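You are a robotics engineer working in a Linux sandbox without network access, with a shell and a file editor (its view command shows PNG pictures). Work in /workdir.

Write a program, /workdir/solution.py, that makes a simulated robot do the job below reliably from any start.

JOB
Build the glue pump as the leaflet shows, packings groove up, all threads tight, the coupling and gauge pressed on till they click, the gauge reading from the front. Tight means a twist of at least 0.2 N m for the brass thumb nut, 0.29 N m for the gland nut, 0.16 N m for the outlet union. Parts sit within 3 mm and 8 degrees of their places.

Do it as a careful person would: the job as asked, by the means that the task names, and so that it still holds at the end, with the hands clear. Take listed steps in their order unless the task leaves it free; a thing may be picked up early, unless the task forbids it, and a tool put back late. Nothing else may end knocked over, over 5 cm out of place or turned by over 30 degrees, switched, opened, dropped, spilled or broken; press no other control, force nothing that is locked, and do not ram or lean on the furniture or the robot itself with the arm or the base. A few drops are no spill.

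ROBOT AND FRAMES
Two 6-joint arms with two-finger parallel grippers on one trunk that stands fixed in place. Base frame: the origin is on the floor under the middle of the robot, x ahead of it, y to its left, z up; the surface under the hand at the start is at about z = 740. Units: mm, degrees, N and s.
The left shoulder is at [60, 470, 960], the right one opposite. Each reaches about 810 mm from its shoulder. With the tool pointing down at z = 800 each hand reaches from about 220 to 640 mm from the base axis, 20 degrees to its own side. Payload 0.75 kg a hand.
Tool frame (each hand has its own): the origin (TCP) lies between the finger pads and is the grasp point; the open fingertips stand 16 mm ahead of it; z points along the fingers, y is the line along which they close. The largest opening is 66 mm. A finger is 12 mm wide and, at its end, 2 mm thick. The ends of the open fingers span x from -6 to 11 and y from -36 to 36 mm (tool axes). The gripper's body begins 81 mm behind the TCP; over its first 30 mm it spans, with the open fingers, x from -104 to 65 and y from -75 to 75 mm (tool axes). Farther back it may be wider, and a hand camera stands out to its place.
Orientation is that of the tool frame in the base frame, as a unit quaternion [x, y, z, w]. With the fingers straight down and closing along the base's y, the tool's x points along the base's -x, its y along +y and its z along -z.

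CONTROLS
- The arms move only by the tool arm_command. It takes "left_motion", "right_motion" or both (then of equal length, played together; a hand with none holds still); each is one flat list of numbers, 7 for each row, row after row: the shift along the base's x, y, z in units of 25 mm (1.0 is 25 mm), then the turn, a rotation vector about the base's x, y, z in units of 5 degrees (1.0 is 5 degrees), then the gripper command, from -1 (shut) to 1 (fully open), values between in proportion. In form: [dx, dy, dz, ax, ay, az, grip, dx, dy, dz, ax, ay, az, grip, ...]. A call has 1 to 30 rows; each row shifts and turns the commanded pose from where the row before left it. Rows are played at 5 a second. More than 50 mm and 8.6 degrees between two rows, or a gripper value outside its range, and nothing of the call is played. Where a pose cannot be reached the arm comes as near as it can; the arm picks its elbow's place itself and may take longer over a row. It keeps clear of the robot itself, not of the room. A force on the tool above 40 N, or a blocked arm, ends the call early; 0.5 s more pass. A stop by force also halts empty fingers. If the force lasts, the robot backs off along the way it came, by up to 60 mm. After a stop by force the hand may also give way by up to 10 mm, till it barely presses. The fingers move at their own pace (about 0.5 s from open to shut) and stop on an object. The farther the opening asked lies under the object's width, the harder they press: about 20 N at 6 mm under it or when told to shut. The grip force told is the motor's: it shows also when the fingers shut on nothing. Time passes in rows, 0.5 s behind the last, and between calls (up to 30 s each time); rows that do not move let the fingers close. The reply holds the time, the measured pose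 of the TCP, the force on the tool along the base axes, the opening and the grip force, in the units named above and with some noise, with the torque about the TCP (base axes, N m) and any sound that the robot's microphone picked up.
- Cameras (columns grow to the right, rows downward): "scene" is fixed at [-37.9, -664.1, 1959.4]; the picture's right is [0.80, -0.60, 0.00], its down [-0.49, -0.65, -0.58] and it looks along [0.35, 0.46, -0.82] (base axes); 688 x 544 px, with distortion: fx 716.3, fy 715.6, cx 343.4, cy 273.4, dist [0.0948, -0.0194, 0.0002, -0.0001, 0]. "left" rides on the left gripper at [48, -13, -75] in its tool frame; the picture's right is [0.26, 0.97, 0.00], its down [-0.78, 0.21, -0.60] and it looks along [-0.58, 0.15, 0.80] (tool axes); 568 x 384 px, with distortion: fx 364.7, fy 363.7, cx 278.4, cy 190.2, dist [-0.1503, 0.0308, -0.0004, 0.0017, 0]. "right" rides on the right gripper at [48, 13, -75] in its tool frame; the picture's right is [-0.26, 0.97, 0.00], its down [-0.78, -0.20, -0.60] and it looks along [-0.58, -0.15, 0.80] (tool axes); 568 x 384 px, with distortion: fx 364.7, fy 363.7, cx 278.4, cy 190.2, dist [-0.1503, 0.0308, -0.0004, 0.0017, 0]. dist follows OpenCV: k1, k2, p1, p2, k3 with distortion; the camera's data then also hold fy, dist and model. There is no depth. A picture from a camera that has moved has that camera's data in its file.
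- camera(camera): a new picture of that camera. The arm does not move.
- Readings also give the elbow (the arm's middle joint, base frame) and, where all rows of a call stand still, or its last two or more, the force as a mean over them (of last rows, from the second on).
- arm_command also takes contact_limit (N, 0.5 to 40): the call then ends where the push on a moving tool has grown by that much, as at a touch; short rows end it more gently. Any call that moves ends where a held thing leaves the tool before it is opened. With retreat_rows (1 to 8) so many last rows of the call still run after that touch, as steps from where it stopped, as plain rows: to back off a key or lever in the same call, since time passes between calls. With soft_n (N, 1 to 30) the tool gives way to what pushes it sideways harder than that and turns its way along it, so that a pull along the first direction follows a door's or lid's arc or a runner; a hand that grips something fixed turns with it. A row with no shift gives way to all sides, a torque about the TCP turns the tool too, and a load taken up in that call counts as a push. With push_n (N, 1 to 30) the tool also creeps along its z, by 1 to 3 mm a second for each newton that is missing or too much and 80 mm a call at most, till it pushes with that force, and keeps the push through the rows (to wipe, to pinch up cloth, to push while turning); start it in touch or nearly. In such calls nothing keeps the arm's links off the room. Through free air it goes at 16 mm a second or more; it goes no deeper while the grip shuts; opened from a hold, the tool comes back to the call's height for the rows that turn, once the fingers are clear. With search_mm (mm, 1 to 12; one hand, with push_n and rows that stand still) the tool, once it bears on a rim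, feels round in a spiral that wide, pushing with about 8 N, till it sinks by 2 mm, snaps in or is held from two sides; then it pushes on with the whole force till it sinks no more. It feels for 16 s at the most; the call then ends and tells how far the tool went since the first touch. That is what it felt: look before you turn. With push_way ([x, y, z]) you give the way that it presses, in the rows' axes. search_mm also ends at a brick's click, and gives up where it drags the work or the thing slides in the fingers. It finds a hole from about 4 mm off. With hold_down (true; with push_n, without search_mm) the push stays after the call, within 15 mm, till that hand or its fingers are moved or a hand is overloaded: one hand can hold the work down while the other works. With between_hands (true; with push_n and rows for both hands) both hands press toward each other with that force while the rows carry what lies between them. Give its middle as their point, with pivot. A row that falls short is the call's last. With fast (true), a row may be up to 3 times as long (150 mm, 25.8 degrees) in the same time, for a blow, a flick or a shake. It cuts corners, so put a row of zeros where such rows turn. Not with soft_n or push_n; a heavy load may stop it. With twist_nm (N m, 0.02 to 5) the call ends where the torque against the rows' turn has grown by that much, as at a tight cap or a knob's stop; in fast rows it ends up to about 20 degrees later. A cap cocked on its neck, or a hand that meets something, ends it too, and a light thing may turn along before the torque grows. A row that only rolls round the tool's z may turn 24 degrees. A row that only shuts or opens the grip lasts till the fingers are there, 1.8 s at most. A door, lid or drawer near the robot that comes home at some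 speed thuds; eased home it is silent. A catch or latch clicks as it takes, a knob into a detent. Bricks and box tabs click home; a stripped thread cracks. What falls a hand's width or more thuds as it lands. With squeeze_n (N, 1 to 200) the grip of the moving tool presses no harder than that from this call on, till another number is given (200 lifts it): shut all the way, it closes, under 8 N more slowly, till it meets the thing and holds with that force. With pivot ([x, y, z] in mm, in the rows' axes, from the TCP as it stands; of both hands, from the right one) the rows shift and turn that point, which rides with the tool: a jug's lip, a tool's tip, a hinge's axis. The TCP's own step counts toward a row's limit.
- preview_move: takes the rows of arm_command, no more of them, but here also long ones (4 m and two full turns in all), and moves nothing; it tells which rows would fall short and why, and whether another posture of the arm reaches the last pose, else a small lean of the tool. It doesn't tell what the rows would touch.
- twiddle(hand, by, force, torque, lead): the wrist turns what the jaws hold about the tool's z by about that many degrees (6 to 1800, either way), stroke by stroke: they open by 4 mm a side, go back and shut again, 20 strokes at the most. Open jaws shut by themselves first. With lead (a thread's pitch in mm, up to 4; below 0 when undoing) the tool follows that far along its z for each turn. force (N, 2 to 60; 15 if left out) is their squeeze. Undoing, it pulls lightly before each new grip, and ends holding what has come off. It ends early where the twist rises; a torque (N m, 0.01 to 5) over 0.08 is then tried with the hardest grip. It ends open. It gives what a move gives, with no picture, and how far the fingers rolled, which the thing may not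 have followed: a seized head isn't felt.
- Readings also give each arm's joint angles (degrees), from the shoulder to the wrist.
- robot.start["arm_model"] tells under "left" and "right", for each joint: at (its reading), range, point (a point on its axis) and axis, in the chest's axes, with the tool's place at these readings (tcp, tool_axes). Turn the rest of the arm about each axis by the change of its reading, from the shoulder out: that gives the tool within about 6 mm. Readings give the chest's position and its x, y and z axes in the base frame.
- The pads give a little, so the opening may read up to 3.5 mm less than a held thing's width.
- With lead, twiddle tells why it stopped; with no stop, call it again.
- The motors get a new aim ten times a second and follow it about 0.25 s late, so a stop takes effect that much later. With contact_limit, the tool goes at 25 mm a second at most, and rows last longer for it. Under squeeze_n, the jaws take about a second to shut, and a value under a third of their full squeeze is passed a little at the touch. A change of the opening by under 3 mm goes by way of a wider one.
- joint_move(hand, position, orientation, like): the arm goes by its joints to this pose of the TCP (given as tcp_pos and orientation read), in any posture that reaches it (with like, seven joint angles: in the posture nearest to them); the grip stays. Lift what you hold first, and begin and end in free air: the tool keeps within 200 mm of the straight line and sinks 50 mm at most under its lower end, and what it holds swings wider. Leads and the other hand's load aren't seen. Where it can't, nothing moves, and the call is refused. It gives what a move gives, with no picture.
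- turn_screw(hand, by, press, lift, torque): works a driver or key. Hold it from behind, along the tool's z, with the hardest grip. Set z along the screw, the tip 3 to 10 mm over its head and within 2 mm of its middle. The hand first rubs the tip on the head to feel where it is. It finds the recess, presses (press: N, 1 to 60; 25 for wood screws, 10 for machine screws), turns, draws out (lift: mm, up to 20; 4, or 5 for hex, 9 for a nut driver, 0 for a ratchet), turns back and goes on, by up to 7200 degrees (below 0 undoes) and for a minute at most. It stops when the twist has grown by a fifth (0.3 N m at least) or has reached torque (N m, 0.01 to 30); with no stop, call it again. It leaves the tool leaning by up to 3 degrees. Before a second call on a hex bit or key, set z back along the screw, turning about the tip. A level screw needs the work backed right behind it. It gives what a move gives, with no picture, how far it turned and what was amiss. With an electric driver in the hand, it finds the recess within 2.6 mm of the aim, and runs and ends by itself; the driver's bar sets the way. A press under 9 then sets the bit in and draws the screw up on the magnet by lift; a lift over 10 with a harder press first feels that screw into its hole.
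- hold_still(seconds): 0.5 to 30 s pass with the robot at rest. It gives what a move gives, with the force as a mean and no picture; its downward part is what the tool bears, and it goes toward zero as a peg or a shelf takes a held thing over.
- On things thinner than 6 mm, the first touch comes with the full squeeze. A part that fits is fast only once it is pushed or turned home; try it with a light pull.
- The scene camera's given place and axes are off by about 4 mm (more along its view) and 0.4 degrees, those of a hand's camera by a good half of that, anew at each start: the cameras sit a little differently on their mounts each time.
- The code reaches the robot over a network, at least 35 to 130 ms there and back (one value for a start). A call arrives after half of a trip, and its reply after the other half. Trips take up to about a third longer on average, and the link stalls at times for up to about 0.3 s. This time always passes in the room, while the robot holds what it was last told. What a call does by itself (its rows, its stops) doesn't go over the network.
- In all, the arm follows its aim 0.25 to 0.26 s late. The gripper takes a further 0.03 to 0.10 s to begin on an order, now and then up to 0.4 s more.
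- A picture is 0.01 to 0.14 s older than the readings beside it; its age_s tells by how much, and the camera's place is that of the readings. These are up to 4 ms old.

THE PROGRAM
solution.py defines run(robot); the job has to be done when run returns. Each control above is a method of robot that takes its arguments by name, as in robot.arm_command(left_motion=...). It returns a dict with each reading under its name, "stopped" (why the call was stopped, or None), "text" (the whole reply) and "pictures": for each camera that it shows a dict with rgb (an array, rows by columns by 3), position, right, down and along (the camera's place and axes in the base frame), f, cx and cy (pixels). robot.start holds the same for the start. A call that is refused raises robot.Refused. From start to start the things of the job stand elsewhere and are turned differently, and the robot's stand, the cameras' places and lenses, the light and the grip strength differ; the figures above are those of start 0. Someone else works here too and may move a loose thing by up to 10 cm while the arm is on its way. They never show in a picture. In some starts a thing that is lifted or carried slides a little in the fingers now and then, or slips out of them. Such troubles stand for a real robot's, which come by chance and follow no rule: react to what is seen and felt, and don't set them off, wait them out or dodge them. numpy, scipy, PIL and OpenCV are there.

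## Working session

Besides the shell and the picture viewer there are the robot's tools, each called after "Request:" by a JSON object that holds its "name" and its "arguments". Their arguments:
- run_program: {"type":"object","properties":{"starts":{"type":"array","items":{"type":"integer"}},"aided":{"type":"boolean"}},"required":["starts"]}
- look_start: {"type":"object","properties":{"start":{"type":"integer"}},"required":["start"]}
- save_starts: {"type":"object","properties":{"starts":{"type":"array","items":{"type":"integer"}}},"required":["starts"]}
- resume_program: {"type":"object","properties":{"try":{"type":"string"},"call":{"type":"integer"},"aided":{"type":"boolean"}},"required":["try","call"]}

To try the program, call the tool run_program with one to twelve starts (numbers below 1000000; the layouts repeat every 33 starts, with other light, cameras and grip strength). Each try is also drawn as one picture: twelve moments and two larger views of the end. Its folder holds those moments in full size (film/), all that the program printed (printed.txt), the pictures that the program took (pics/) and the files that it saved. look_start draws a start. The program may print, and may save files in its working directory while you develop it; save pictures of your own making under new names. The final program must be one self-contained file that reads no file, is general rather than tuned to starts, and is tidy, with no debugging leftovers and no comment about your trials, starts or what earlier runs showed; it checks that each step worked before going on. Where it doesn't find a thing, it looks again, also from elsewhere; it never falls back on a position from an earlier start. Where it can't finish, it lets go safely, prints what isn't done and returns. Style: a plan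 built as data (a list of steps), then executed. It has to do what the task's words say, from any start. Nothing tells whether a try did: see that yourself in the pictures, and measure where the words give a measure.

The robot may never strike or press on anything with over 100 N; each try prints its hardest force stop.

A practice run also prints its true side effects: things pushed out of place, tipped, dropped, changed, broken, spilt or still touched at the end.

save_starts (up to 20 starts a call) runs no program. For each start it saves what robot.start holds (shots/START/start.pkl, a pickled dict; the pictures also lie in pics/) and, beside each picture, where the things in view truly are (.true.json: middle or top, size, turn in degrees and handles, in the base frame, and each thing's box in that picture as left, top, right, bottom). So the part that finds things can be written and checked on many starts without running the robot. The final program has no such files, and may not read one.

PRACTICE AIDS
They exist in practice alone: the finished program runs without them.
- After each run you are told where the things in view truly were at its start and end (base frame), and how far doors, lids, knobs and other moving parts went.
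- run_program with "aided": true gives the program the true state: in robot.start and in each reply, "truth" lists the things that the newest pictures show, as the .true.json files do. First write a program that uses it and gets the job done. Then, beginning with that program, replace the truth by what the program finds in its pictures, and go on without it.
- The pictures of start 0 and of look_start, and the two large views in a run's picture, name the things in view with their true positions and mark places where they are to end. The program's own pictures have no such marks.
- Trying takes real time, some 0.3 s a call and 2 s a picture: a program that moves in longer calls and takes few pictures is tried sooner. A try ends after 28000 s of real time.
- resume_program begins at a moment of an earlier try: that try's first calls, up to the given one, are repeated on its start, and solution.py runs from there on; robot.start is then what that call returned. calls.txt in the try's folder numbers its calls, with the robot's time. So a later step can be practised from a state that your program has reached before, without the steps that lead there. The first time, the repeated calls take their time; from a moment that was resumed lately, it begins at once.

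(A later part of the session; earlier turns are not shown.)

View /workdir/tmp/a.jpg

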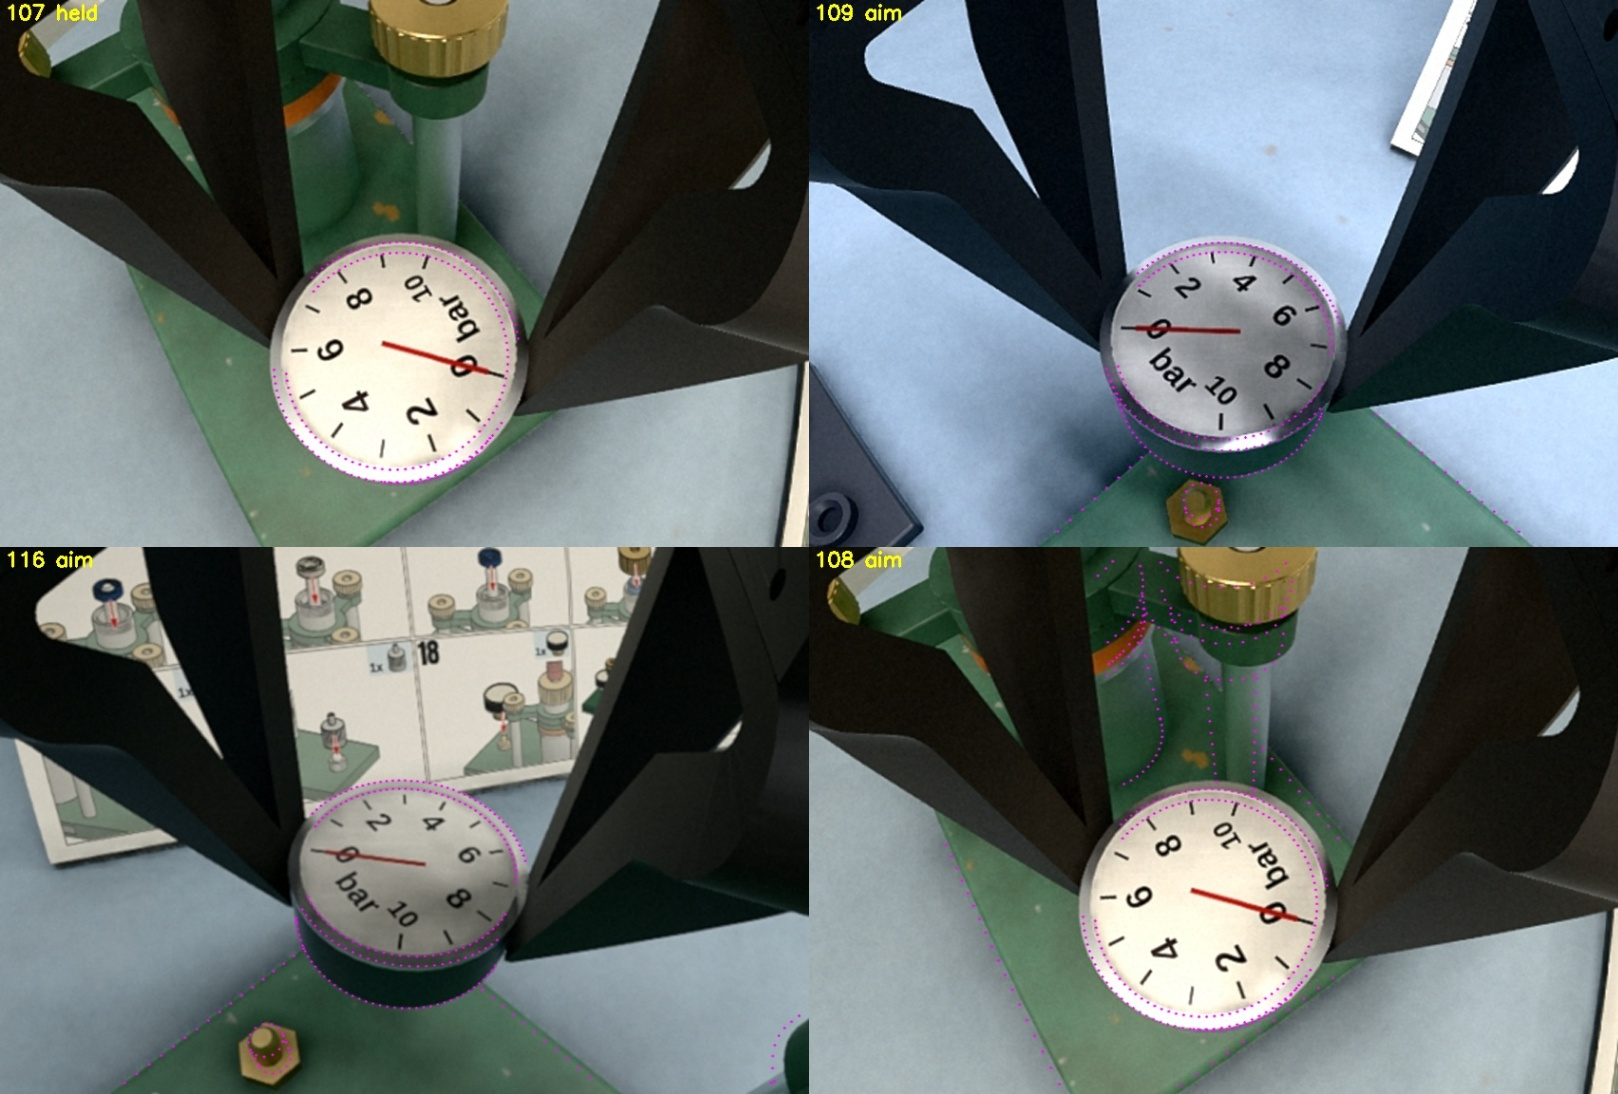

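```bash
cd /workdir; wc -l src/*.py dev/*.py; cat src/a_arm.py
```

```text
   322 src/a_arm.py
   132 src/b_shapes.py
   227 src/c_sight.py
   222 src/d_world.py
   305 src/e_hands.py
   291 src/f_job.py
    22 dev/data.py
    41 dev/ex.py
    14 dev/geo.py
    25 dev/kin.py
    62 dev/lab.py
    52 dev/m0.py
    86 dev/mock.py
     4 dev/ov.py
    19 dev/pic.py
     8 dev/pics.py
    14 dev/rec.py
    16 dev/sheet.py
    20 dev/v0.py
    80 dev/v1.py
    14 dev/x.py
  1976 total
import cv2
import numpy as np
from scipy import ndimage
from scipy.spatial.transform import Rotation

TABLE = 740.0
UP = np.array([0.0, 0.0, 1.0])
DOWN = np.diag([-1.0, 1.0, -1.0])
JOINTS = [0, 1, 3, 4, 5, 6]
WRIST = 200.0
REACH = 590.0
WIDEST = 66.0
norm = np.linalg.norm


class Trouble(Exception):
    """A step, or one attempt at it, did not work."""


class Stopped(Trouble):
    """A move ended early."""


def turn(vector):
    """Rotation matrix of a rotation vector in degrees."""
    return cv2.Rodrigues(np.radians(np.asarray(vector, float)))[0]


def spin(degrees):
    return turn([0, 0, degrees])


def turn_between(before, after):
    return Rotation.from_matrix(after @ before.T).as_rotvec(degrees=True)


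def heading(vector):
    return np.degrees(np.arctan2(vector[1], vector[0]))


def wrap(degrees, period=360):
    return (degrees + period / 2) % period - period / 2


def cross(a, b):
    return a[..., [1, 2, 0]] * b[..., [2, 0, 1]] - a[..., [2, 0, 1]] * b[..., [1, 2, 0]]


def hand_axes(bearing, lean=0.0):
    """Fingers down, camera looking toward bearing, fingertips leaning that way."""
    return spin(bearing) @ turn([0, -lean, 0]) @ DOWN


def squared(matrix):
    left, _, right = np.linalg.svd(np.array(matrix, float))
    return left @ right


def camera_axes(picture):
    return squared([picture["right"], picture["down"], picture["along"]]).T


# ------------------------------------------------------------------ the arms

class Arm:
    """Moves one hand to true poses, allowing for joint offsets and joint friction."""

    FRICTION = np.array([0.14, 1.2, 0.33, 0.15, 0.2, 0.3])
    SAG = np.array([0.0, -1.3, -0.45, 0.05, 0.1, 0.0])
    STIFFNESS = np.array([1350.0, 2300.0, 2700.0, 500.0, 750.0, 180.0])

    def __init__(self, robot, name):
        self.robot, self.name, self.heard = robot, name, []
        self.errors = np.zeros(15)  # joint offsets, camera shift, camera turn, shoulder shift
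        model, chest = robot.start["arm_model"][name], np.array(robot.start["chest position"])
        self.home = np.array(model["at"])[JOINTS]
        self.limits = np.array(model["range"])[JOINTS]
        self.points = np.array(model["point"])[JOINTS] + chest
        self.axes = np.array(model["axis"])[JOINTS]
        self.axes /= norm(self.axes, axis=1)[:, None]
        self.tool = np.array(model["tcp"]) + chest, squared(model["tool_axes"]).T
        self.shoulder = self.points[1]
        self.read(robot.start)
        (at, axes, _), picture = self.forward(self.joints), robot.start["pictures"][name]
        self.mount = axes.T @ (picture["position"] - at), axes.T @ camera_axes(picture)
        self.grip = self.opening
        self.sag, self.friction, self.wrist_lead = self.SAG.copy(), self.FRICTION.copy(), self.FRICTION.copy()
        self.doubt = np.array([np.diag([0.1 + 0.15 * f, 0.3 * f]) ** 2 for f in self.FRICTION])
        self.lose_aim()

    def forward(self, joints):
        """Tool position, tool axes and Jacobian (per radian) at these joint angles."""
        rotation, shift, axes, points = np.eye(3), np.zeros(3), [], []
        for axis, point, angle in zip(self.axes, self.points, joints - self.home):
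            axes.append(rotation @ axis)
            points.append(rotation @ point + shift)
            step = turn(axis * angle)
            shift = rotation @ (point - step @ point) + shift
            rotation = rotation @ step
        position, axes = rotation @ self.tool[0] + shift, np.array(axes)
        return position, rotation @ self.tool[1], np.c_[cross(axes, position - points), axes].T

    def inverse(self, position, axes, joints):
        joints = np.array(joints, float)
        for _ in range(40):
            at, turned, jacobian = self.forward(joints)
            miss = np.r_[position - at, np.radians(turn_between(turned, axes))]
            step = np.degrees(np.linalg.lstsq(jacobian, miss, rcond=None)[0])
            joints += step * min(1, 15 / (abs(step).max() + 1e-9))
            if abs(step).max() < 2e-3:
                return joints
        raise Trouble(f"the {self.name} hand does not reach {np.round(position)}")

    def read(self, reply):
        self.reply = reply
        self.read_pose = (np.array(reply[self.name + "_tcp_pos"]),
                          Rotation.from_quat(reply[self.name + "_orientation"]).as_matrix())
        self.joints = np.array(reply[self.name + "_joint angles"])[JOINTS]
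        at, _, jacobian = self.forward(self.joints)
        self.joints += np.degrees(np.linalg.pinv(jacobian[:3]) @ (self.read_pose[0] - at))
        self.opening = reply[self.name + "_opening"]
        self.heard += [line for line in reply.get("text", "").splitlines() if line.startswith("heard")]

    def twist(self):
        """The torque with which the hand turns clockwise, seen from above."""
        along = self.read_pose[1][:, 2]
        return self.reply[self.name + "_wrist_torque"] @ along / along[2]

    def truly(self, joints):
        position, axes, jacobian = self.forward(joints + self.errors[:6])
        return position + self.errors[12:], axes, jacobian

    def pose(self):
        """Where the tool truly is."""
        return self.truly(self.joints)[:2]

    def solve(self, position, axes, near=None):
        """Motor angles that truly put the tool at this pose."""
        if near is None:
            out = position - WRIST * axes[:, 2] - self.shoulder
            roll = wrap(heading(axes[:, 1]) - 90 - heading(out))
            near = np.array([heading(out) * self.axes[0, 2], 20, 90, 0, 65, roll * np.sign(self.axes[5, 2])])
        return self.inverse(position - self.errors[12:], axes, near + self.errors[:6]) - self.errors[:6]

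    def play(self, aims, rest=0, **options):
        """Sends motor angles as rows."""
        aims = list(aims) + [aims[-1]] * rest
        for first in range(0, len(aims), 30):
            rows, (at, turned, _) = [], self.forward(self.aim)
            for self.aim in aims[first:first + 30]:
                position, axes, _ = self.forward(self.aim)
                rows += [*(position - at) / 25, *turn_between(turned, axes) / 5, np.clip(self.grip / 33 - 1, -1, 1)]
                at, turned = position, axes
            try:
                self.read(self.robot.arm_command(**{self.name + "_motion": [float(v) for v in rows]}, **options))
                stopped = self.reply["stopped"] or ("out of reach" in self.reply["text"] and "it fell short")
            except self.robot.Refused as refusal:
                stopped = refusal
            if stopped:
                self.lose_aim()
                raise Stopped(f"the {self.name} arm was stopped: {stopped}")

    def lose_aim(self):
        """After a stop, the commanded pose is only roughly known."""
        self.aim, self.strain, self.sure = self.joints.copy(), np.zeros(6), False

    def regain_aim(self):
        """A move by the joints, to where the arm already is, sets the commanded pose exactly."""
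        aim = self.joints + self.lead(self.joints, 0)
        position, axes, _ = self.forward(aim)
        try:
            self.read(self.robot.joint_move(hand=self.name, position=position.tolist(), like=self.reply[self.name + "_joint angles"],
                                            orientation=Rotation.from_matrix(axes).as_quat().tolist()))
            self.aim, self.sure = aim, True
        except self.robot.Refused:
            self.sure = False

    def shares(self, joints):
        """The shares of the learnt sag and friction that each joint has in this posture."""
        position, axes, _ = self.forward(joints)
        reach = norm((position - WRIST * axes[:, 2] - self.shoulder)[:2])
        return np.array([[1, reach / 470, 1, 1, 1, 1], [1, 0.36 + reach / 800, 1, 1, 1, 1]])

    def lead(self, joints, way):
        """How far the command has to lie from these angles for the joints to move that way."""
        return (self.shares(joints) * [self.sag, way * self.friction]).sum(0)

    def go(self, path, rest=1, force=(0, 0, 0), learn=True, **options):
        """Runs along motor angles, leading each joint by its friction, and at the end by a force to exert."""
        before, last, lead, aims = self.joints, self.joints, self.aim - self.joints - self.strain, []
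        way, strain = np.zeros(6), self.forward(path[-1])[2][:3].T @ force / self.STIFFNESS
        for number, joints in enumerate(path, 1):
            moving = abs(joints - last) > 0.04
            way = np.where(moving, np.sign(joints - last), way)
            last = np.where(moving, joints, last)
            lead = np.where(moving, self.lead(joints, way), lead)
            aims.append(joints + lead + self.strain + (strain - self.strain) * number / len(path))
        self.strain = strain
        self.play(self.split(aims, 3 if options.get("fast") else 1), rest, **options)
        self.doubt += np.diag([0.003, 0.002]) ** 2 * norm(self.joints[1:3] - before[1:3]) ** 2 + np.diag([2e-4, 1e-4])
        if learn and self.sure and not strain.any():
            self.learn_friction(way, self.joints - before)

    def learn_friction(self, way, moved):
        shares, surprises = self.shares(self.joints), self.aim - self.joints - self.lead(self.joints, way)
        for joint in np.flatnonzero(way):
            if abs(moved[joint]) > 0.06 or surprises[joint] * way[joint] > 0:
                sense, doubt = shares[:, joint] * [1, way[joint]], self.doubt[joint]
                gain = doubt @ sense / (sense @ doubt @ sense + 0.13 ** 2)
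                self.sag[joint] += gain[0] * np.clip(surprises[joint], -1, 1)
                self.friction[joint] += gain[1] * np.clip(surprises[joint], -1, 1)
                doubt -= np.outer(gain, sense @ doubt)
        self.friction = np.clip(self.friction, 0.3 * self.FRICTION, 2.5 * self.FRICTION)

    def relax(self):
        """Puts the command where it draws no joint either way."""
        self.strain = np.zeros(6)
        self.play(self.split([self.joints + self.lead(self.joints, 0)]))

    def split(self, aims, stride=1):
        """Adds rows between aims that lie too far apart for one row."""
        rows, last = [], self.aim
        for aim in aims:
            (at, turned, _), (position, axes, _) = self.forward(last), self.forward(aim)
            count = int(max(norm(position - at) / 46, norm(turn_between(turned, axes)) / 8.2) / stride) + 1
            rows += list(np.linspace(last, aim, count + 1)[1:])
            last = aim
        return rows

    def line(self, position, axes, step=30.0, start=None):
        """Motor angles along a straight line that slows toward its end."""
        path = [self.joints if start is None else start]
        at, turned, _ = self.truly(path[0])
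        rotation = turn_between(turned, axes)
        count = int(max(norm(position - at) / step, norm(rotation) / 6)) + 1
        shares = np.linspace(0, 1, count + 1)[1:]
        if norm(position - at) > 8:
            shares = np.r_[shares[:-1], 1 - 0.3 / count, 1]
        for share in shares:
            path.append(self.solve(at + share * (position - at), turn(share * rotation) @ turned, path[-1]))
        return path[1:]

    def swing(self, position, axes, start=None):
        """Motor angles for a long move at height, around the shoulder."""
        start = self.joints if start is None else start
        at, goal = self.truly(start)[0], self.solve(position, axes)
        count = int(max(norm(position - at) / 38, abs(goal - start).max() / 7)) + 1
        path = []
        for share in np.r_[np.linspace(0, 1, count + 1)[1:-1], 1 - 0.3 / count]:
            joints = start + share * (goal - start)
            point, turned, _ = self.truly(joints)
            point[2] = at[2] + share * (position[2] - at[2])
            path.append(self.solve(self.within_reach(point, turned), turned, joints))
        return path + [goal]

    def within_reach(self, position, axes):
        """The position, drawn toward the shoulder as far as the arm's length asks."""
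        out = position - WRIST * axes[:, 2] - self.shoulder
        spare = np.sqrt(max(REACH ** 2 - out[2] ** 2, 0)) / norm(out[:2])
        return position - np.r_[out[:2], 0] * max(1 - spare, 0)

    def rates(self, point):
        """Where a point of the tool is, and how it moves for each degree of each joint."""
        position, axes, jacobian = self.truly(self.joints)
        return position + axes @ point, np.radians(jacobian[:3] + cross(jacobian[3:].T, axes @ point).T)

    def trim(self, point, goal, tolerance, arc=False):
        """Brings a point of the tool over goal, or onto the shoulder's arc through it.

        The joints stick and slip, so the wrist takes a run-up and tries till it comes to rest well.
        """
        for _ in range(9):
            at, rates = self.rates(point)
            miss = (goal - at - arc * rates[:, 1] * (goal - at)[2] / rates[2, 1])[:2]
            step = np.linalg.solve(rates[:2, 3:5], miss)
            off = abs(step) * norm(rates[:2, 3:5], axis=0) > tolerance
            if not off.any():
                break
            if norm(miss) > 4:
                position, axes = self.pose()
                self.go(self.line(position + [*miss, 0], axes))
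                continue
            way, target = np.r_[0, 0, 0, -1.0 * off, 0], self.joints + np.r_[0, 0, 0, step, 0]
            aim = target + self.lead(target, 0) + way * self.wrist_lead
            aim = np.where(way, aim, self.joints + self.lead(target, 0))
            self.play([aim - way * share for share in (1.7, 1.7, 0.8, 0.2, 0)])
            self.wrist_lead += 0.5 * way * np.clip(target - self.joints, -0.5, 0.5)
        note("trim", tries=_, miss=miss)

    def sink(self, point, height):
        """Lowers a point of the tool with the shoulder alone, so that the wrist holds still if it meets something."""
        at, rates = self.rates(point)
        angle = np.eye(6)[1] * (height - at[2]) / rates[2, 1]
        self.go(np.linspace(self.joints, self.joints + angle, int(abs(height - at[2]) / 2.5) + 2)[1:], learn=False)

    def wiggle(self, width):
        """Lets the wrist circle, widening and narrowing again; width in degrees."""
        centre = self.aim.copy()
        centre[3:5] = (self.joints + self.strain + self.sag)[3:5]
        shares = np.r_[np.linspace(0.35, 1, 15), np.linspace(0.9, 0, 9)]
        angles = np.arange(len(shares)) * np.pi / 3.5
        self.play(centre + width * (shares * [np.cos(angles), np.sin(angles)]).T @ np.eye(6)[3:5])

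    def push(self, point, goal, force):
        """Presses straight down with that force, while the wrist keeps a point of the tool over goal."""
        at, rates = self.rates(point)
        strain = self.forward(self.joints)[2][2] * -force / self.STIFFNESS
        aim = self.joints + strain + self.lead(self.joints, np.r_[0, np.sign(strain[1:3]), 0, 0, 0])
        miss = np.clip(np.linalg.solve(rates[:2, 3:5], (goal - at)[:2]), -0.4, 0.4)
        aim[3:5] = (self.aim + 0.8 * (strain - self.strain))[3:5] + 0.8 * miss
        aim[[0, 5]] = (self.aim + strain - self.strain)[[0, 5]]
        self.strain = strain
        self.play(self.split(np.linspace(self.aim, aim, 3)[1:]), 1)

    def lift(self, height, step=30.0, **options):
        position, axes = self.pose()
        self.go(self.line(position + height * UP, axes, step), **options)

    def set_grip(self, opening, **options):
        self.grip = min(opening, WIDEST)
        self.doubt[1:3, 0, 0] += 0.03
        self.play([self.aim], **options)
```

```bash
cd /workdir; cat src/b_shapes.py src/c_sight.py
```

```text
from a_arm import *


# ------------------------------------------------------------------ the parts

class Kind:
    """A sort of part: turned profiles of (radius, height), listed from the bore over the top and down."""

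    def __init__(self, name, colour=None, face=None, profile=(), ball=0.0, pieces=(), lines=(), ground=None, period=0):
        self.name, self.colour, self.face, self.ball = name, colour, face, ball
        self.period = period
        self.ground = ground or face and ("table", face[2] + 8)
        if ball:
            angles = np.linspace(0, np.pi, 9)
            profile = [(0.97 * ball * np.sin(a), ball * (1 + 0.97 * np.cos(a)), 0) for a in angles]
        self.cones, self.rings = np.zeros((0, 6)), np.zeros((0, 6))
        self.lines = np.array(lines, float).reshape(-1, 6)
        if len(profile):
            corners = np.array([corner[:2] for corner in profile], float)
            along = np.diff(corners, axis=0)
            out = along[:, ::-1] * [-1, 1] / norm(along, axis=1)[:, None]
            out = np.vstack([out[:1], out[:-1] + out[1:], out[-1:]])
            sharp = [len(corner) == 2 and corner[0] > 0 for corner in profile]
            self.cones = np.c_[0 * along, corners[:-1], corners[1:]]
            self.rings = np.c_[0 * corners, corners, out / norm(out, axis=1)[:, None]][sharp]
        for piece, (x, y, z) in pieces:
            self.cones = np.vstack([self.cones, piece.cones + [x, y, 0, z, 0, z]])
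            self.rings = np.vstack([self.rings, piece.rings + [x, y, 0, z, 0, 0]])
        self.pieces = pieces
        self.height = self.cones[:, 3].max()
        self.radius = (norm(self.cones[:, :2], axis=1) + self.cones[:, [2, 4]].max(1)).max()
        self.mark = np.array([0, 0, face[0] if face else self.height])

    def blocks(self, starts, ways):
        """Which of these rays, in the part's own frame, hit it."""
        cx, cy, r0, z0, r1, z1 = self.cones.T
        (x, y, z), (dx, dy, dz) = starts.T[:, :, None], ways.T[:, :, None]
        x, y, flat = x - cx, y - cy, z0 == z1
        slope = (r1 - r0) / np.where(flat, 1, z1 - z0)
        r, dr = r0 + slope * (z - z0), slope * dz
        a, b, c = dx * dx + dy * dy - dr * dr + 1e-12, x * dx + y * dy - r * dr, x * x + y * y - r * r
        root = np.sqrt(np.maximum(b * b - a * c, 0))
        t = (z0 - z) / (dz + 1e-12)
        r = np.hypot(x + t * dx, y + t * dy)
        hit = flat & (t > 0) & ((r - r0) * (r - r1) <= 0)
        for t in (-b - root) / a, (-b + root) / a:
            hit |= ~flat & (root > 0) & (t > 0) & ((z + t * dz - z0) * (z + t * dz - z1) <= 0)
        return hit.any(1)

    def outline(self, eye, step):
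        """Points and tangents of the edges that show from eye, in the part's own frame."""
        edges = []
        for x, y, r, z, out, up in self.rings:
            count = max(10, int(2 * np.pi * r / step))
            angles = (np.arange(count) + 0.5) * 2 * np.pi / count
            radial = np.c_[np.cos(angles), np.sin(angles), 0 * angles]
            edges.append(np.c_[radial * r + [x, y, z], cross(UP, radial), radial * out + up * UP])
        lines = [(line[:3], line[3:], UP) for line in self.lines]
        for x, y, r, top, r1, bottom in self.cones:
            away = eye[:2] - [x, y]
            if r == r1 and top - bottom > 4 and norm(away) > 1.3 * r:
                for side in -1, 1:
                    radial = spin(heading(away) + side * np.degrees(np.arccos(r / norm(away))))[:, 0]
                    lines.append((radial * r + [x, y, bottom], radial * r + [x, y, top], radial))
        for start, end, out in lines:
            count = max(1, int(norm(end - start) / step / 2))
            points = start + (np.arange(count)[:, None] + 0.5) / count * (end - start)
            edges.append(np.c_[points, np.tile(np.r_[(end - start) / norm(end - start), out], (count, 1))])
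        if self.ball:
            # What shows of a polished ball is the mirrored horizon.
            toward = (eye - self.ball * UP) / norm(eye - self.ball * UP)
            angles = np.linspace(0, 2 * np.pi, max(20, int(5 * self.ball / step)), endpoint=False)
            out = toward + np.c_[np.cos(angles), np.sin(angles), 0 * angles]
            out /= norm(out, axis=1)[:, None]
            along = np.roll(out, 1, 0) - np.roll(out, -1, 0)
            edges.append(np.c_[self.ball * (UP + out), along / norm(along, axis=1)[:, None], out])
        points, tangents, out = np.split(np.vstack(edges), 3, axis=1)
        shows = ~self.blocks(points + 0.12 * out, eye - points)
        return points[shows], tangents[shows]


class Body:
    """A part at a place: base is the middle of its underside."""

    def __init__(self, kind, base, axes=np.eye(3)):
        self.kind, self.base, self.axes = kind, np.array(base, float), axes
        self.support = self.shown = 0.0

    def point(self, *local):
        return self.base + self.axes @ np.array(local, float)

    def mark(self):
        return self.point(*self.kind.mark)

    def blocks(self, points, eye):
        return self.kind.blocks((points - self.base) @ self.axes, (eye - points) @ self.axes)


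PACKING = [(6.4, 0), (6.4, 8), (8.4, 8), (9.7, 5, 0), (11.1, 8), (13, 8), (13, 0)]
SEAT = Kind("valve seat", "white", (16, 8.8, 15), [(5.8, 0), (5.8, 13), (8.8, 16), (15, 16), (15, 0)])
LARGE_BALL = Kind("large ball", "bright", (13, 0, 6.8), ball=9.5)
SMALL_BALL = Kind("small ball", "bright", (9.6, 0, 5), ball=7)
CAGE = Kind("ball cage", "brass", (34, 0, 17.6), [(0, 34), (17.2, 34), (18.5, 32.7), (18.5, 0)])
CYLINDER = Kind("cylinder", "steel", (76, 19.8, 22.3),
                [(19.8, 0, 0), (19.8, 76), (22.3, 76), (22.3, 61.5), (27, 61.5), (27, 58), (24, 58, 0), (24, 0)])
GASKET = Kind("gasket", "orange", (8, 22.6, 27.4), [(22.6, 0), (22.6, 8), (27.4, 8), (27.4, 0)])
PISTON = Kind("piston", "white", (16, 0, 19), [(0, 101), (4, 101), (6, 98), (6, 16), (19, 16), (19, 0)])
NUT = Kind("thumb nut", "brass", (15, 4.3, 13.2),
           [(4.3, 0, 0), (4.3, 15), (13.2, 15), (13.5, 5.5), (8.5, 5, 0), (8.5, 0)])
RING = Kind("support ring", "brass", (8, 6.6, 13), [(6.3, 0), (6.3, 7), (7.5, 8), (13, 8), (13, 0)])
BLUE = Kind("blue packing", "blue", (8, 6.4, 13), PACKING)
WHITE = Kind("white packing", "white", (8, 6.4, 13), PACKING)
GLAND = Kind("gland nut", "brass", (22, 6.7, 22.7), [(6.7, 16, 0), (6.7, 22), (22.8, 22), (22.8, 0)])
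COUPLING = Kind("coupling", "red", (25, 0, 10),
                [(0, 25), (10, 25), (10, 21.3), (8.5, 21.3, 0), (8.5, 17.4, 0), (11, 17.4), (11, 0)])
UNION = Kind("outlet union", "steel", (29, 0, 15), [(0, 45), (4, 45), (4, 31.5), (15, 29), (15, 0)])
GAUGE = Kind("gauge", "white", (30, 0, 19.5), [(0, 30), (19.5, 30), (21.5, 30.5), (21.5, 15), (11.5, 15, 0), (11.5, 0)], period=360)
BOX = Kind("stuffing box", "steel", (43, 14, 18), [(13.5, 14, 0), (13.5, 41.5), (15, 43), (18, 43), (18, 19, 0), (28.5, 19), (28.5, 0)])
EAR = Kind("ear", "green", (17.3, 4.8, 12.5), [(4.8, 6, 0), (4.8, 17.3), (12.5, 17.3), (12.5, 6)])
POCKET = Kind("pocket", "steel", (26.5, 15.5, 19), [(5.8, 20), (15.5, 20, 0), (15.5, 26.5), (19, 26.5), (19, 20)])
STUD = Kind("stud", "steel", (121, 0, 3.5), [(0, 121), (2.9, 121), (4, 119.5, 0), (4, 97, 0), (6.5, 97), (6.5, 20)])
BOSS = Kind("outlet boss", "steel", (34, 4.3, 11), [(4.3, 20, 0), (4.3, 32), (6.5, 34), (11, 34), (11, 20)])
NIPPLE = Kind("gauge nipple", "brass", (38, 0, 4.5), [(0, 38), (4.5, 38), (4.5, 25)])
NEEDLE = 225
CORNERS = [spin(angle)[:, 0] * 58 for angle in (90, 210, 330)]
BOSS_AT, NIPPLE_AT = (98, 10, 0), (-96, 10, 0)
PLATE = [(-122, -49, 18), (122, -49, 18), (122, 71, 18), (-122, 71, 18)]
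CASTING = Kind("top casting", "steel", BOX.face, pieces=[(BOX, (0, 0, 0))] + [(EAR, at) for at in CORNERS], ground=("table", 48), period=120)
FOOT = Kind("pump foot", "steel", POCKET.face, lines=[a + b for a, b in zip(PLATE, PLATE[1:] + PLATE[:1])],
            pieces=[(POCKET, (0, 0, 0)), (BOSS, BOSS_AT), (NIPPLE, NIPPLE_AT)] + [(STUD, at) for at in CORNERS], ground=("green", 28))
LOOSE = {SEAT: 1, LARGE_BALL: 1, CAGE: 1, CYLINDER: 1, GASKET: 1, PISTON: 1, CASTING: 1, NUT: 3, RING: 1,
         BLUE: 2, WHITE: 1, GLAND: 1, COUPLING: 1, SMALL_BALL: 1, UNION: 1, GAUGE: 1}
from b_shapes import *
import copy
from scipy import fft, special


# ------------------------------------------------------------------ the pictures

FINGER = np.array([(16, -0.3, 9.2, 0, 2), (-25, -17, 19, 3.5, 18), (-36, -21, 27, 4.5, 23),
                   (-48, -26, 30, 6, 26), (-58, -23, 24, 7, 26.5)])


def sample(picture, pixels):
    grid = pixels.reshape(-1, pixels.shape[-2], 2).astype(np.float32)
    found = cv2.remap(picture, grid, None, cv2.INTER_LINEAR, borderMode=cv2.BORDER_REPLICATE)
    return found.reshape(pixels.shape[:-1] + picture.shape[2:])


def edge_field(picture):
    """Each pixel's edge direction as a doubled angle, of length near 1 on a clear edge."""
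    dx, dy = (cv2.Sobel(picture, -1, a, 1 - a, scale=1 / 8) for a in (1, 0))
    xx, yy, xy = (cv2.transform(a * b, np.ones((1, 3))) for a, b in ((dx, dx), (dy, dy), (dx, dy)))
    return np.dstack([xx - yy, 2 * xy]) / (xx + yy + 50)[..., None]


class View:
    """One picture of a hand's camera, and where that camera truly was."""

    def __init__(self, arm, picture):
        self.arm, self.opening, self.rgb = arm, arm.opening, picture["rgb"]
        self.focus = np.array([picture["f"], picture.get("fy", picture["f"])])
        self.middle, self.lens = np.array([picture["cx"], picture["cy"]]), np.array(picture["dist"], float)
        hand = camera_axes(picture) @ arm.mount[1].T
        self.joints = arm.inverse(picture["position"] - hand @ arm.mount[0], hand, arm.joints)
        self.place()
        self.free = self.beside_fingers()

    def place(self):
        errors, mount = self.arm.errors, self.arm.mount
        self.at, self.hand, self.jacobian = self.arm.truly(self.joints)
        self.eye = self.at + self.hand @ (mount[0] + errors[6:9])
        self.axes = self.hand @ turn(errors[9:12]) @ mount[1]

    def imagined(self, joints, opening):
        """What this camera would take in from another posture."""
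        view = copy.copy(self)
        view.joints, view.opening = joints, opening
        view.place()
        if opening != self.opening:
            view.free = view.beside_fingers()
        return view

    @property
    def picture(self):
        return cv2.GaussianBlur(self.rgb.astype(np.float32), (0, 0), 0.7)

    def pixels(self, points):
        local = (points - self.eye) @ self.axes
        x, y = (np.clip(local[..., k] / np.maximum(local[..., 2], 1), -1.5, 1.5) for k in (0, 1))
        (k1, k2, p1, p2, k3), r = self.lens, x * x + y * y
        gain = 1 + r * (k1 + r * (k2 + r * k3)) + 2 * (p1 * y + p2 * x)
        return np.stack([x * gain + p2 * r, y * gain + p1 * r], -1) * self.focus + self.middle

    def beside_fingers(self):
        free = np.zeros(self.rgb.shape[:2], np.uint8)
        free[1:-1, 1:-1] = 1
        for side in -1, 1:
            for pair in zip(FINGER, FINGER[1:]):
                corners = np.array([(x, side * (self.opening / 2 + y), row[0])
                                    for row in pair for x in row[1:3] for y in row[3:]])
                hull = cv2.convexHull(self.pixels(self.at + corners @ self.hand.T).astype(np.int32))
                cv2.fillConvexPoly(free, hull, 0)
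        return cv2.erode(free, cv2.getStructuringElement(cv2.MORPH_ELLIPSE, (11, 11)))

    def shows(self, pixels):
        return sample(self.free, pixels) > 0

    def edges(self, body, others=(), spacing=3.0, near=None):
        """The body's visible edge points, their pixels, the normals there, and the visible share."""
        step = spacing * norm(body.mark() - self.eye) / self.focus[0]
        points, tangents = body.kind.outline((self.eye - body.base) @ body.axes, step)
        points, tangents = body.base + points @ body.axes.T, tangents @ body.axes.T
        if near:
            close = norm(points - near[0], axis=1) < near[1]
            points, tangents = points[close], tangents[close]
        if not len(points):
            return points, points[:, :2], points[:, :2], 0.0
        pixels = self.pixels(points)
        along = self.pixels(points + 0.1 * tangents) - pixels
        normals = along[:, ::-1] * [-1, 1] / (norm(along, axis=1)[:, None] + 1e-9)
        keep = self.shows(pixels)
        for other in others:
            keep[keep] = ~other.blocks(points[keep] + 0.004 * (self.eye - points[keep]), self.eye)
        return points[keep], pixels[keep], normals[keep], keep.mean()

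    def search(self, field, body, others, reach, near):
        """The shift of the body, across the line of sight, that lays its edges on the picture's."""
        _, pixels, normals, _ = self.edges(body, others, 4.0, near)
        if len(pixels) < 8:
            return 0.0, np.zeros(3)
        depth = (body.mark() - self.eye) @ self.axes[:, 2]
        reach = int(reach * self.focus[0] / depth) + 2
        steps = np.arange(-reach, reach + 1, 1 + reach // 16)
        shifts = np.stack(np.meshgrid(steps, steps), -1).reshape(-1, 2)
        doubled = np.c_[normals[:, 0] ** 2 - normals[:, 1] ** 2, 2 * normals.prod(1)]
        scores = (sample(field, pixels + shifts[:, None]) * doubled).sum(2).mean(1)
        best = np.argmax(scores - 0.03 * (norm(shifts, axis=1) / reach) ** 2)
        level = np.eye(3)[:2]
        rates = self.pixels(body.mark() + level) - self.pixels(body.mark())
        return scores[best], np.linalg.lstsq(rates.T, shifts[best], rcond=None)[0] @ level

    def nearest_edges(self, picture, pixels, normals, width):
        """How far along each normal the picture's edge lies, and how clear it is."""
        offsets = np.arange(-width - 1.5, width + 1.51, 0.5)
        across, along = pixels[:, None] + offsets[:, None] * normals[:, None], normals[:, None, ::-1] * [1, -1]
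        profile = sum(sample(picture, across + k * along) for k in (-1, 0, 1)) / 3
        slope, offsets = norm(profile[:, 2:] - profile[:, :-2], axis=2), offsets[2:-2]
        before, here, after = slope[:, :-2], slope[:, 1:-1], slope[:, 2:]
        merit = (here >= before) * (here > after) * np.sqrt(here) * np.exp(-(offsets / width) ** 2)
        best = np.arange(len(merit)), merit.argmax(1)
        before, here, after, found = before[best], here[best], after[best], merit[best] > 0
        miss = offsets[best[1]] + found * 0.25 * (before - after) / np.minimum(before - 2 * here + after, -1e-6)
        return miss, found * here ** 2 / (here ** 2 + 64)

    def fit(self, guess, others=(), reach=0.0, doubt=(5, 5, 0.01, 0.01, 0.01, 3), frame=np.eye(3), near=None):
        """The pose near guess that the picture shows. doubt: mm along and degrees about frame's axes."""
        picture, body = self.picture, Body(guess.kind, guess.base, guess.axes)
        if reach:
            body.base += self.search(cv2.GaussianBlur(edge_field(picture), (0, 0), 1), body, others, reach, near)[1]
        prior, moved = np.diag(np.r_[doubt[:3], np.radians(doubt[3:])] ** -2.0), np.zeros(6)
        for width in 3.5, 2.5, 2.0, 1.5, 1.5:
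            points, pixels, normals, body.shown = self.edges(body, others, near=near)
            if len(points) < 12:
                body.support = 0.0
                return body
            miss, clear = self.nearest_edges(picture, pixels, normals, width)
            rates = np.stack([((self.pixels(points + 0.01 * way) - pixels) * normals).sum(1) for way in np.eye(3)], 1)
            mark = body.mark()
            rates = 100 * np.c_[rates @ frame, cross(points - mark, rates) @ frame]
            step = np.zeros(6)
            for _ in range(3):
                weights = clear / (1 + ((miss - rates @ step) / (0.4 * width)) ** 2) / 4
                step = np.linalg.solve((rates.T * weights) @ rates + prior, (rates.T * weights) @ miss - prior @ moved)
            moved += step
            rotation = turn(np.degrees(frame @ step[3:]))
            body.axes, body.base = rotation @ body.axes, mark + frame @ step[:3] + rotation @ (body.base - mark)
            body.support = np.mean(clear * np.exp(-(miss - rates @ step) ** 2))
        return body

    def table_colour(self):
        """The table is the bluest large surface in a picture."""
        colours = cv2.blur(self.rgb, (5, 5))[::4, ::4][self.free[::4, ::4] > 0]
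        colours = colours[colours[:, 1] > 55]
        if len(colours) < 100:
            return np.array([130, 150, 165])
        blueness = tint_of(colours) @ [-1, 1] - abs(tint_of(colours).sum(1) + 0.07) / 2
        return np.median(colours[abs(blueness - np.percentile(blueness, 85)) < 0.05], 0)

    def turned_to_fit(self, body):
        """How well each heading, in steps of one degree, lays the body's edges on the picture's."""
        points, tangents = body.kind.outline(UP * 1e4, 4.0)
        spins = np.array([spin(angle).T for angle in range(360)])
        pixels = self.pixels(body.base + points @ spins)
        x, y = np.moveaxis(self.pixels(body.base + (points + 0.1 * tangents) @ spins) - pixels, -1, 0)
        field = sample(cv2.GaussianBlur(edge_field(self.picture), (0, 0), 1.5), pixels)
        agreement = (field[..., 0] * (y * y - x * x) - field[..., 1] * 2 * x * y) / (x * x + y * y + 1e-9)
        return ((agreement - 0.1) * self.shows(pixels)).mean(1)

    def needle(self, gauge):
        """How red the dial is along each heading, in steps of one degree."""
        spokes = np.array([spin(angle)[:, 0] for angle in range(360)])[:, None] * np.arange(6, 15, 0.5)[:, None]
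        pixels = self.pixels(gauge.mark() + spokes)
        red = tint_of(sample(self.picture, pixels))[..., 0]
        return ndimage.gaussian_filter1d(((red - np.median(red)) * self.shows(pixels)).mean(1), 2, mode="wrap")

    def candidates(self, kinds):
        """Places on the table where a round top face of these kinds seems to lie."""
        height, size = self.eye[2] - TABLE, 600
        scale, nadir = height / 300, self.eye[:2]
        ahead = self.axes[:2, 2] / max(-self.axes[2, 2], 0.5)
        corner = nadir + ahead * height * 0.8 - size / 2 * scale
        grid = np.dstack([*np.meshgrid(np.arange(size), np.arange(size), indexing="ij")]) * scale + corner
        pixels = self.pixels(np.dstack([grid, np.full((size, size), TABLE)]))
        flat, free = sample(self.picture, pixels), self.shows(pixels)
        kx, ky = np.meshgrid(fft.fftfreq(size), fft.rfftfreq(size), indexing="ij")
        k, angle = (2 * np.pi * np.hypot(kx, ky) + 1e-6).astype(np.float32), np.arctan2(ky, kx).astype(np.float32)
        field, soft = edge_field(flat) * free[..., None], np.exp(-0.3 * k * k)
        edges = soft * (fft.rfft2(field[..., 1]) * np.sin(2 * angle) - fft.rfft2(field[..., 0]) * np.cos(2 * angle))
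        tints = {name: soft * fft.rfft2(like * free) for name, like in likeness(flat, self.table_colour()).items()}
        for kind in kinds:
            z, inner, outer = kind.face
            grow = height / (height - z)
            radii = [r * grow / scale * k for r in (inner, outer) if r]
            rings = fft.irfft2(edges * sum(special.j0(x) - 2 * special.j1(x) / x for x in radii)) / len(radii)
            tint = fft.irfft2(tints[kind.colour] * special.j0((inner + outer) / 2 * grow / scale * k))
            around = fft.irfft2(tints[kind.ground[0]] * special.j0(kind.ground[1] * grow / scale * k))
            score = rings * (0.15 + 0.85 * tint) * np.clip(around / (0.85 if kind.ball else 0.6) + 0.1, 0, 1)
            peaks = np.argwhere((score == cv2.dilate(score, np.ones((15, 15)))) & (score > 0.22))
            for peak in sorted(peaks, key=lambda at: -score[tuple(at)])[:LOOSE.get(kind, 1) + 3]:
                yield score[tuple(peak)], Body(kind, [*nadir + (grid[tuple(peak)] - nadir) / grow, TABLE])


def tint_of(rgb):
    """Redness and blueness against green, which do not change with the brightness."""
    logs = np.log(np.asarray(rgb, np.float32) + 8)
    return logs[..., [0, 2]] - logs[..., 1:2]


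def likeness(rgb, table):
    """How much each pixel looks like each of the materials."""
    red, blue = np.moveaxis(tint_of(rgb) - tint_of(table), -1, 0)
    light = rgb[..., 1] / np.float32(table[1])
    glare = np.clip((rgb.min(-1) - 205) / 30, 0, 1)

    def within(value, low, high, soft=0.06):
        return np.clip(np.minimum(value - low, high - value) / soft + 0.5, 0, 1)

    return {"table": within(red, -0.13, 0.08, 0.04) * within(blue, -0.07, 0.1, 0.04) * within(light, 0.5, 9),
            "black": within(light, -1, 0.55) * within(blue, -0.15, 0.2),
            "bright": within(light / (cv2.medianBlur(rgb[..., 1].astype(np.uint8), 31) + 1.0) * table[1], 1.08, 9, 0.15)
            * within(blue, -0.3, 0.1),
            "steel": within(red, -0.2, 0.24) * within(blue, -0.2, 0.15),
            "white": np.maximum(within(red - blue, 0.09, 0.42) * within(blue, -0.24, 0.03), glare),
            "brass": np.maximum(within(red, 0.1, 0.55) * within(blue, -1.4, -0.2), 0.7 * glare),
            "orange": within(red, 0.5, 1.3) * within(blue, -1.5, -0.33),
            "red": within(red, 0.7, 3) * within(blue, -0.35, 0.3),
            "blue": within(red, -2, -0.25) * within(blue, 0.15, 1),
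            "green": within(red, -0.8, -0.04) * within(blue, -0.6, -0.16)}
```

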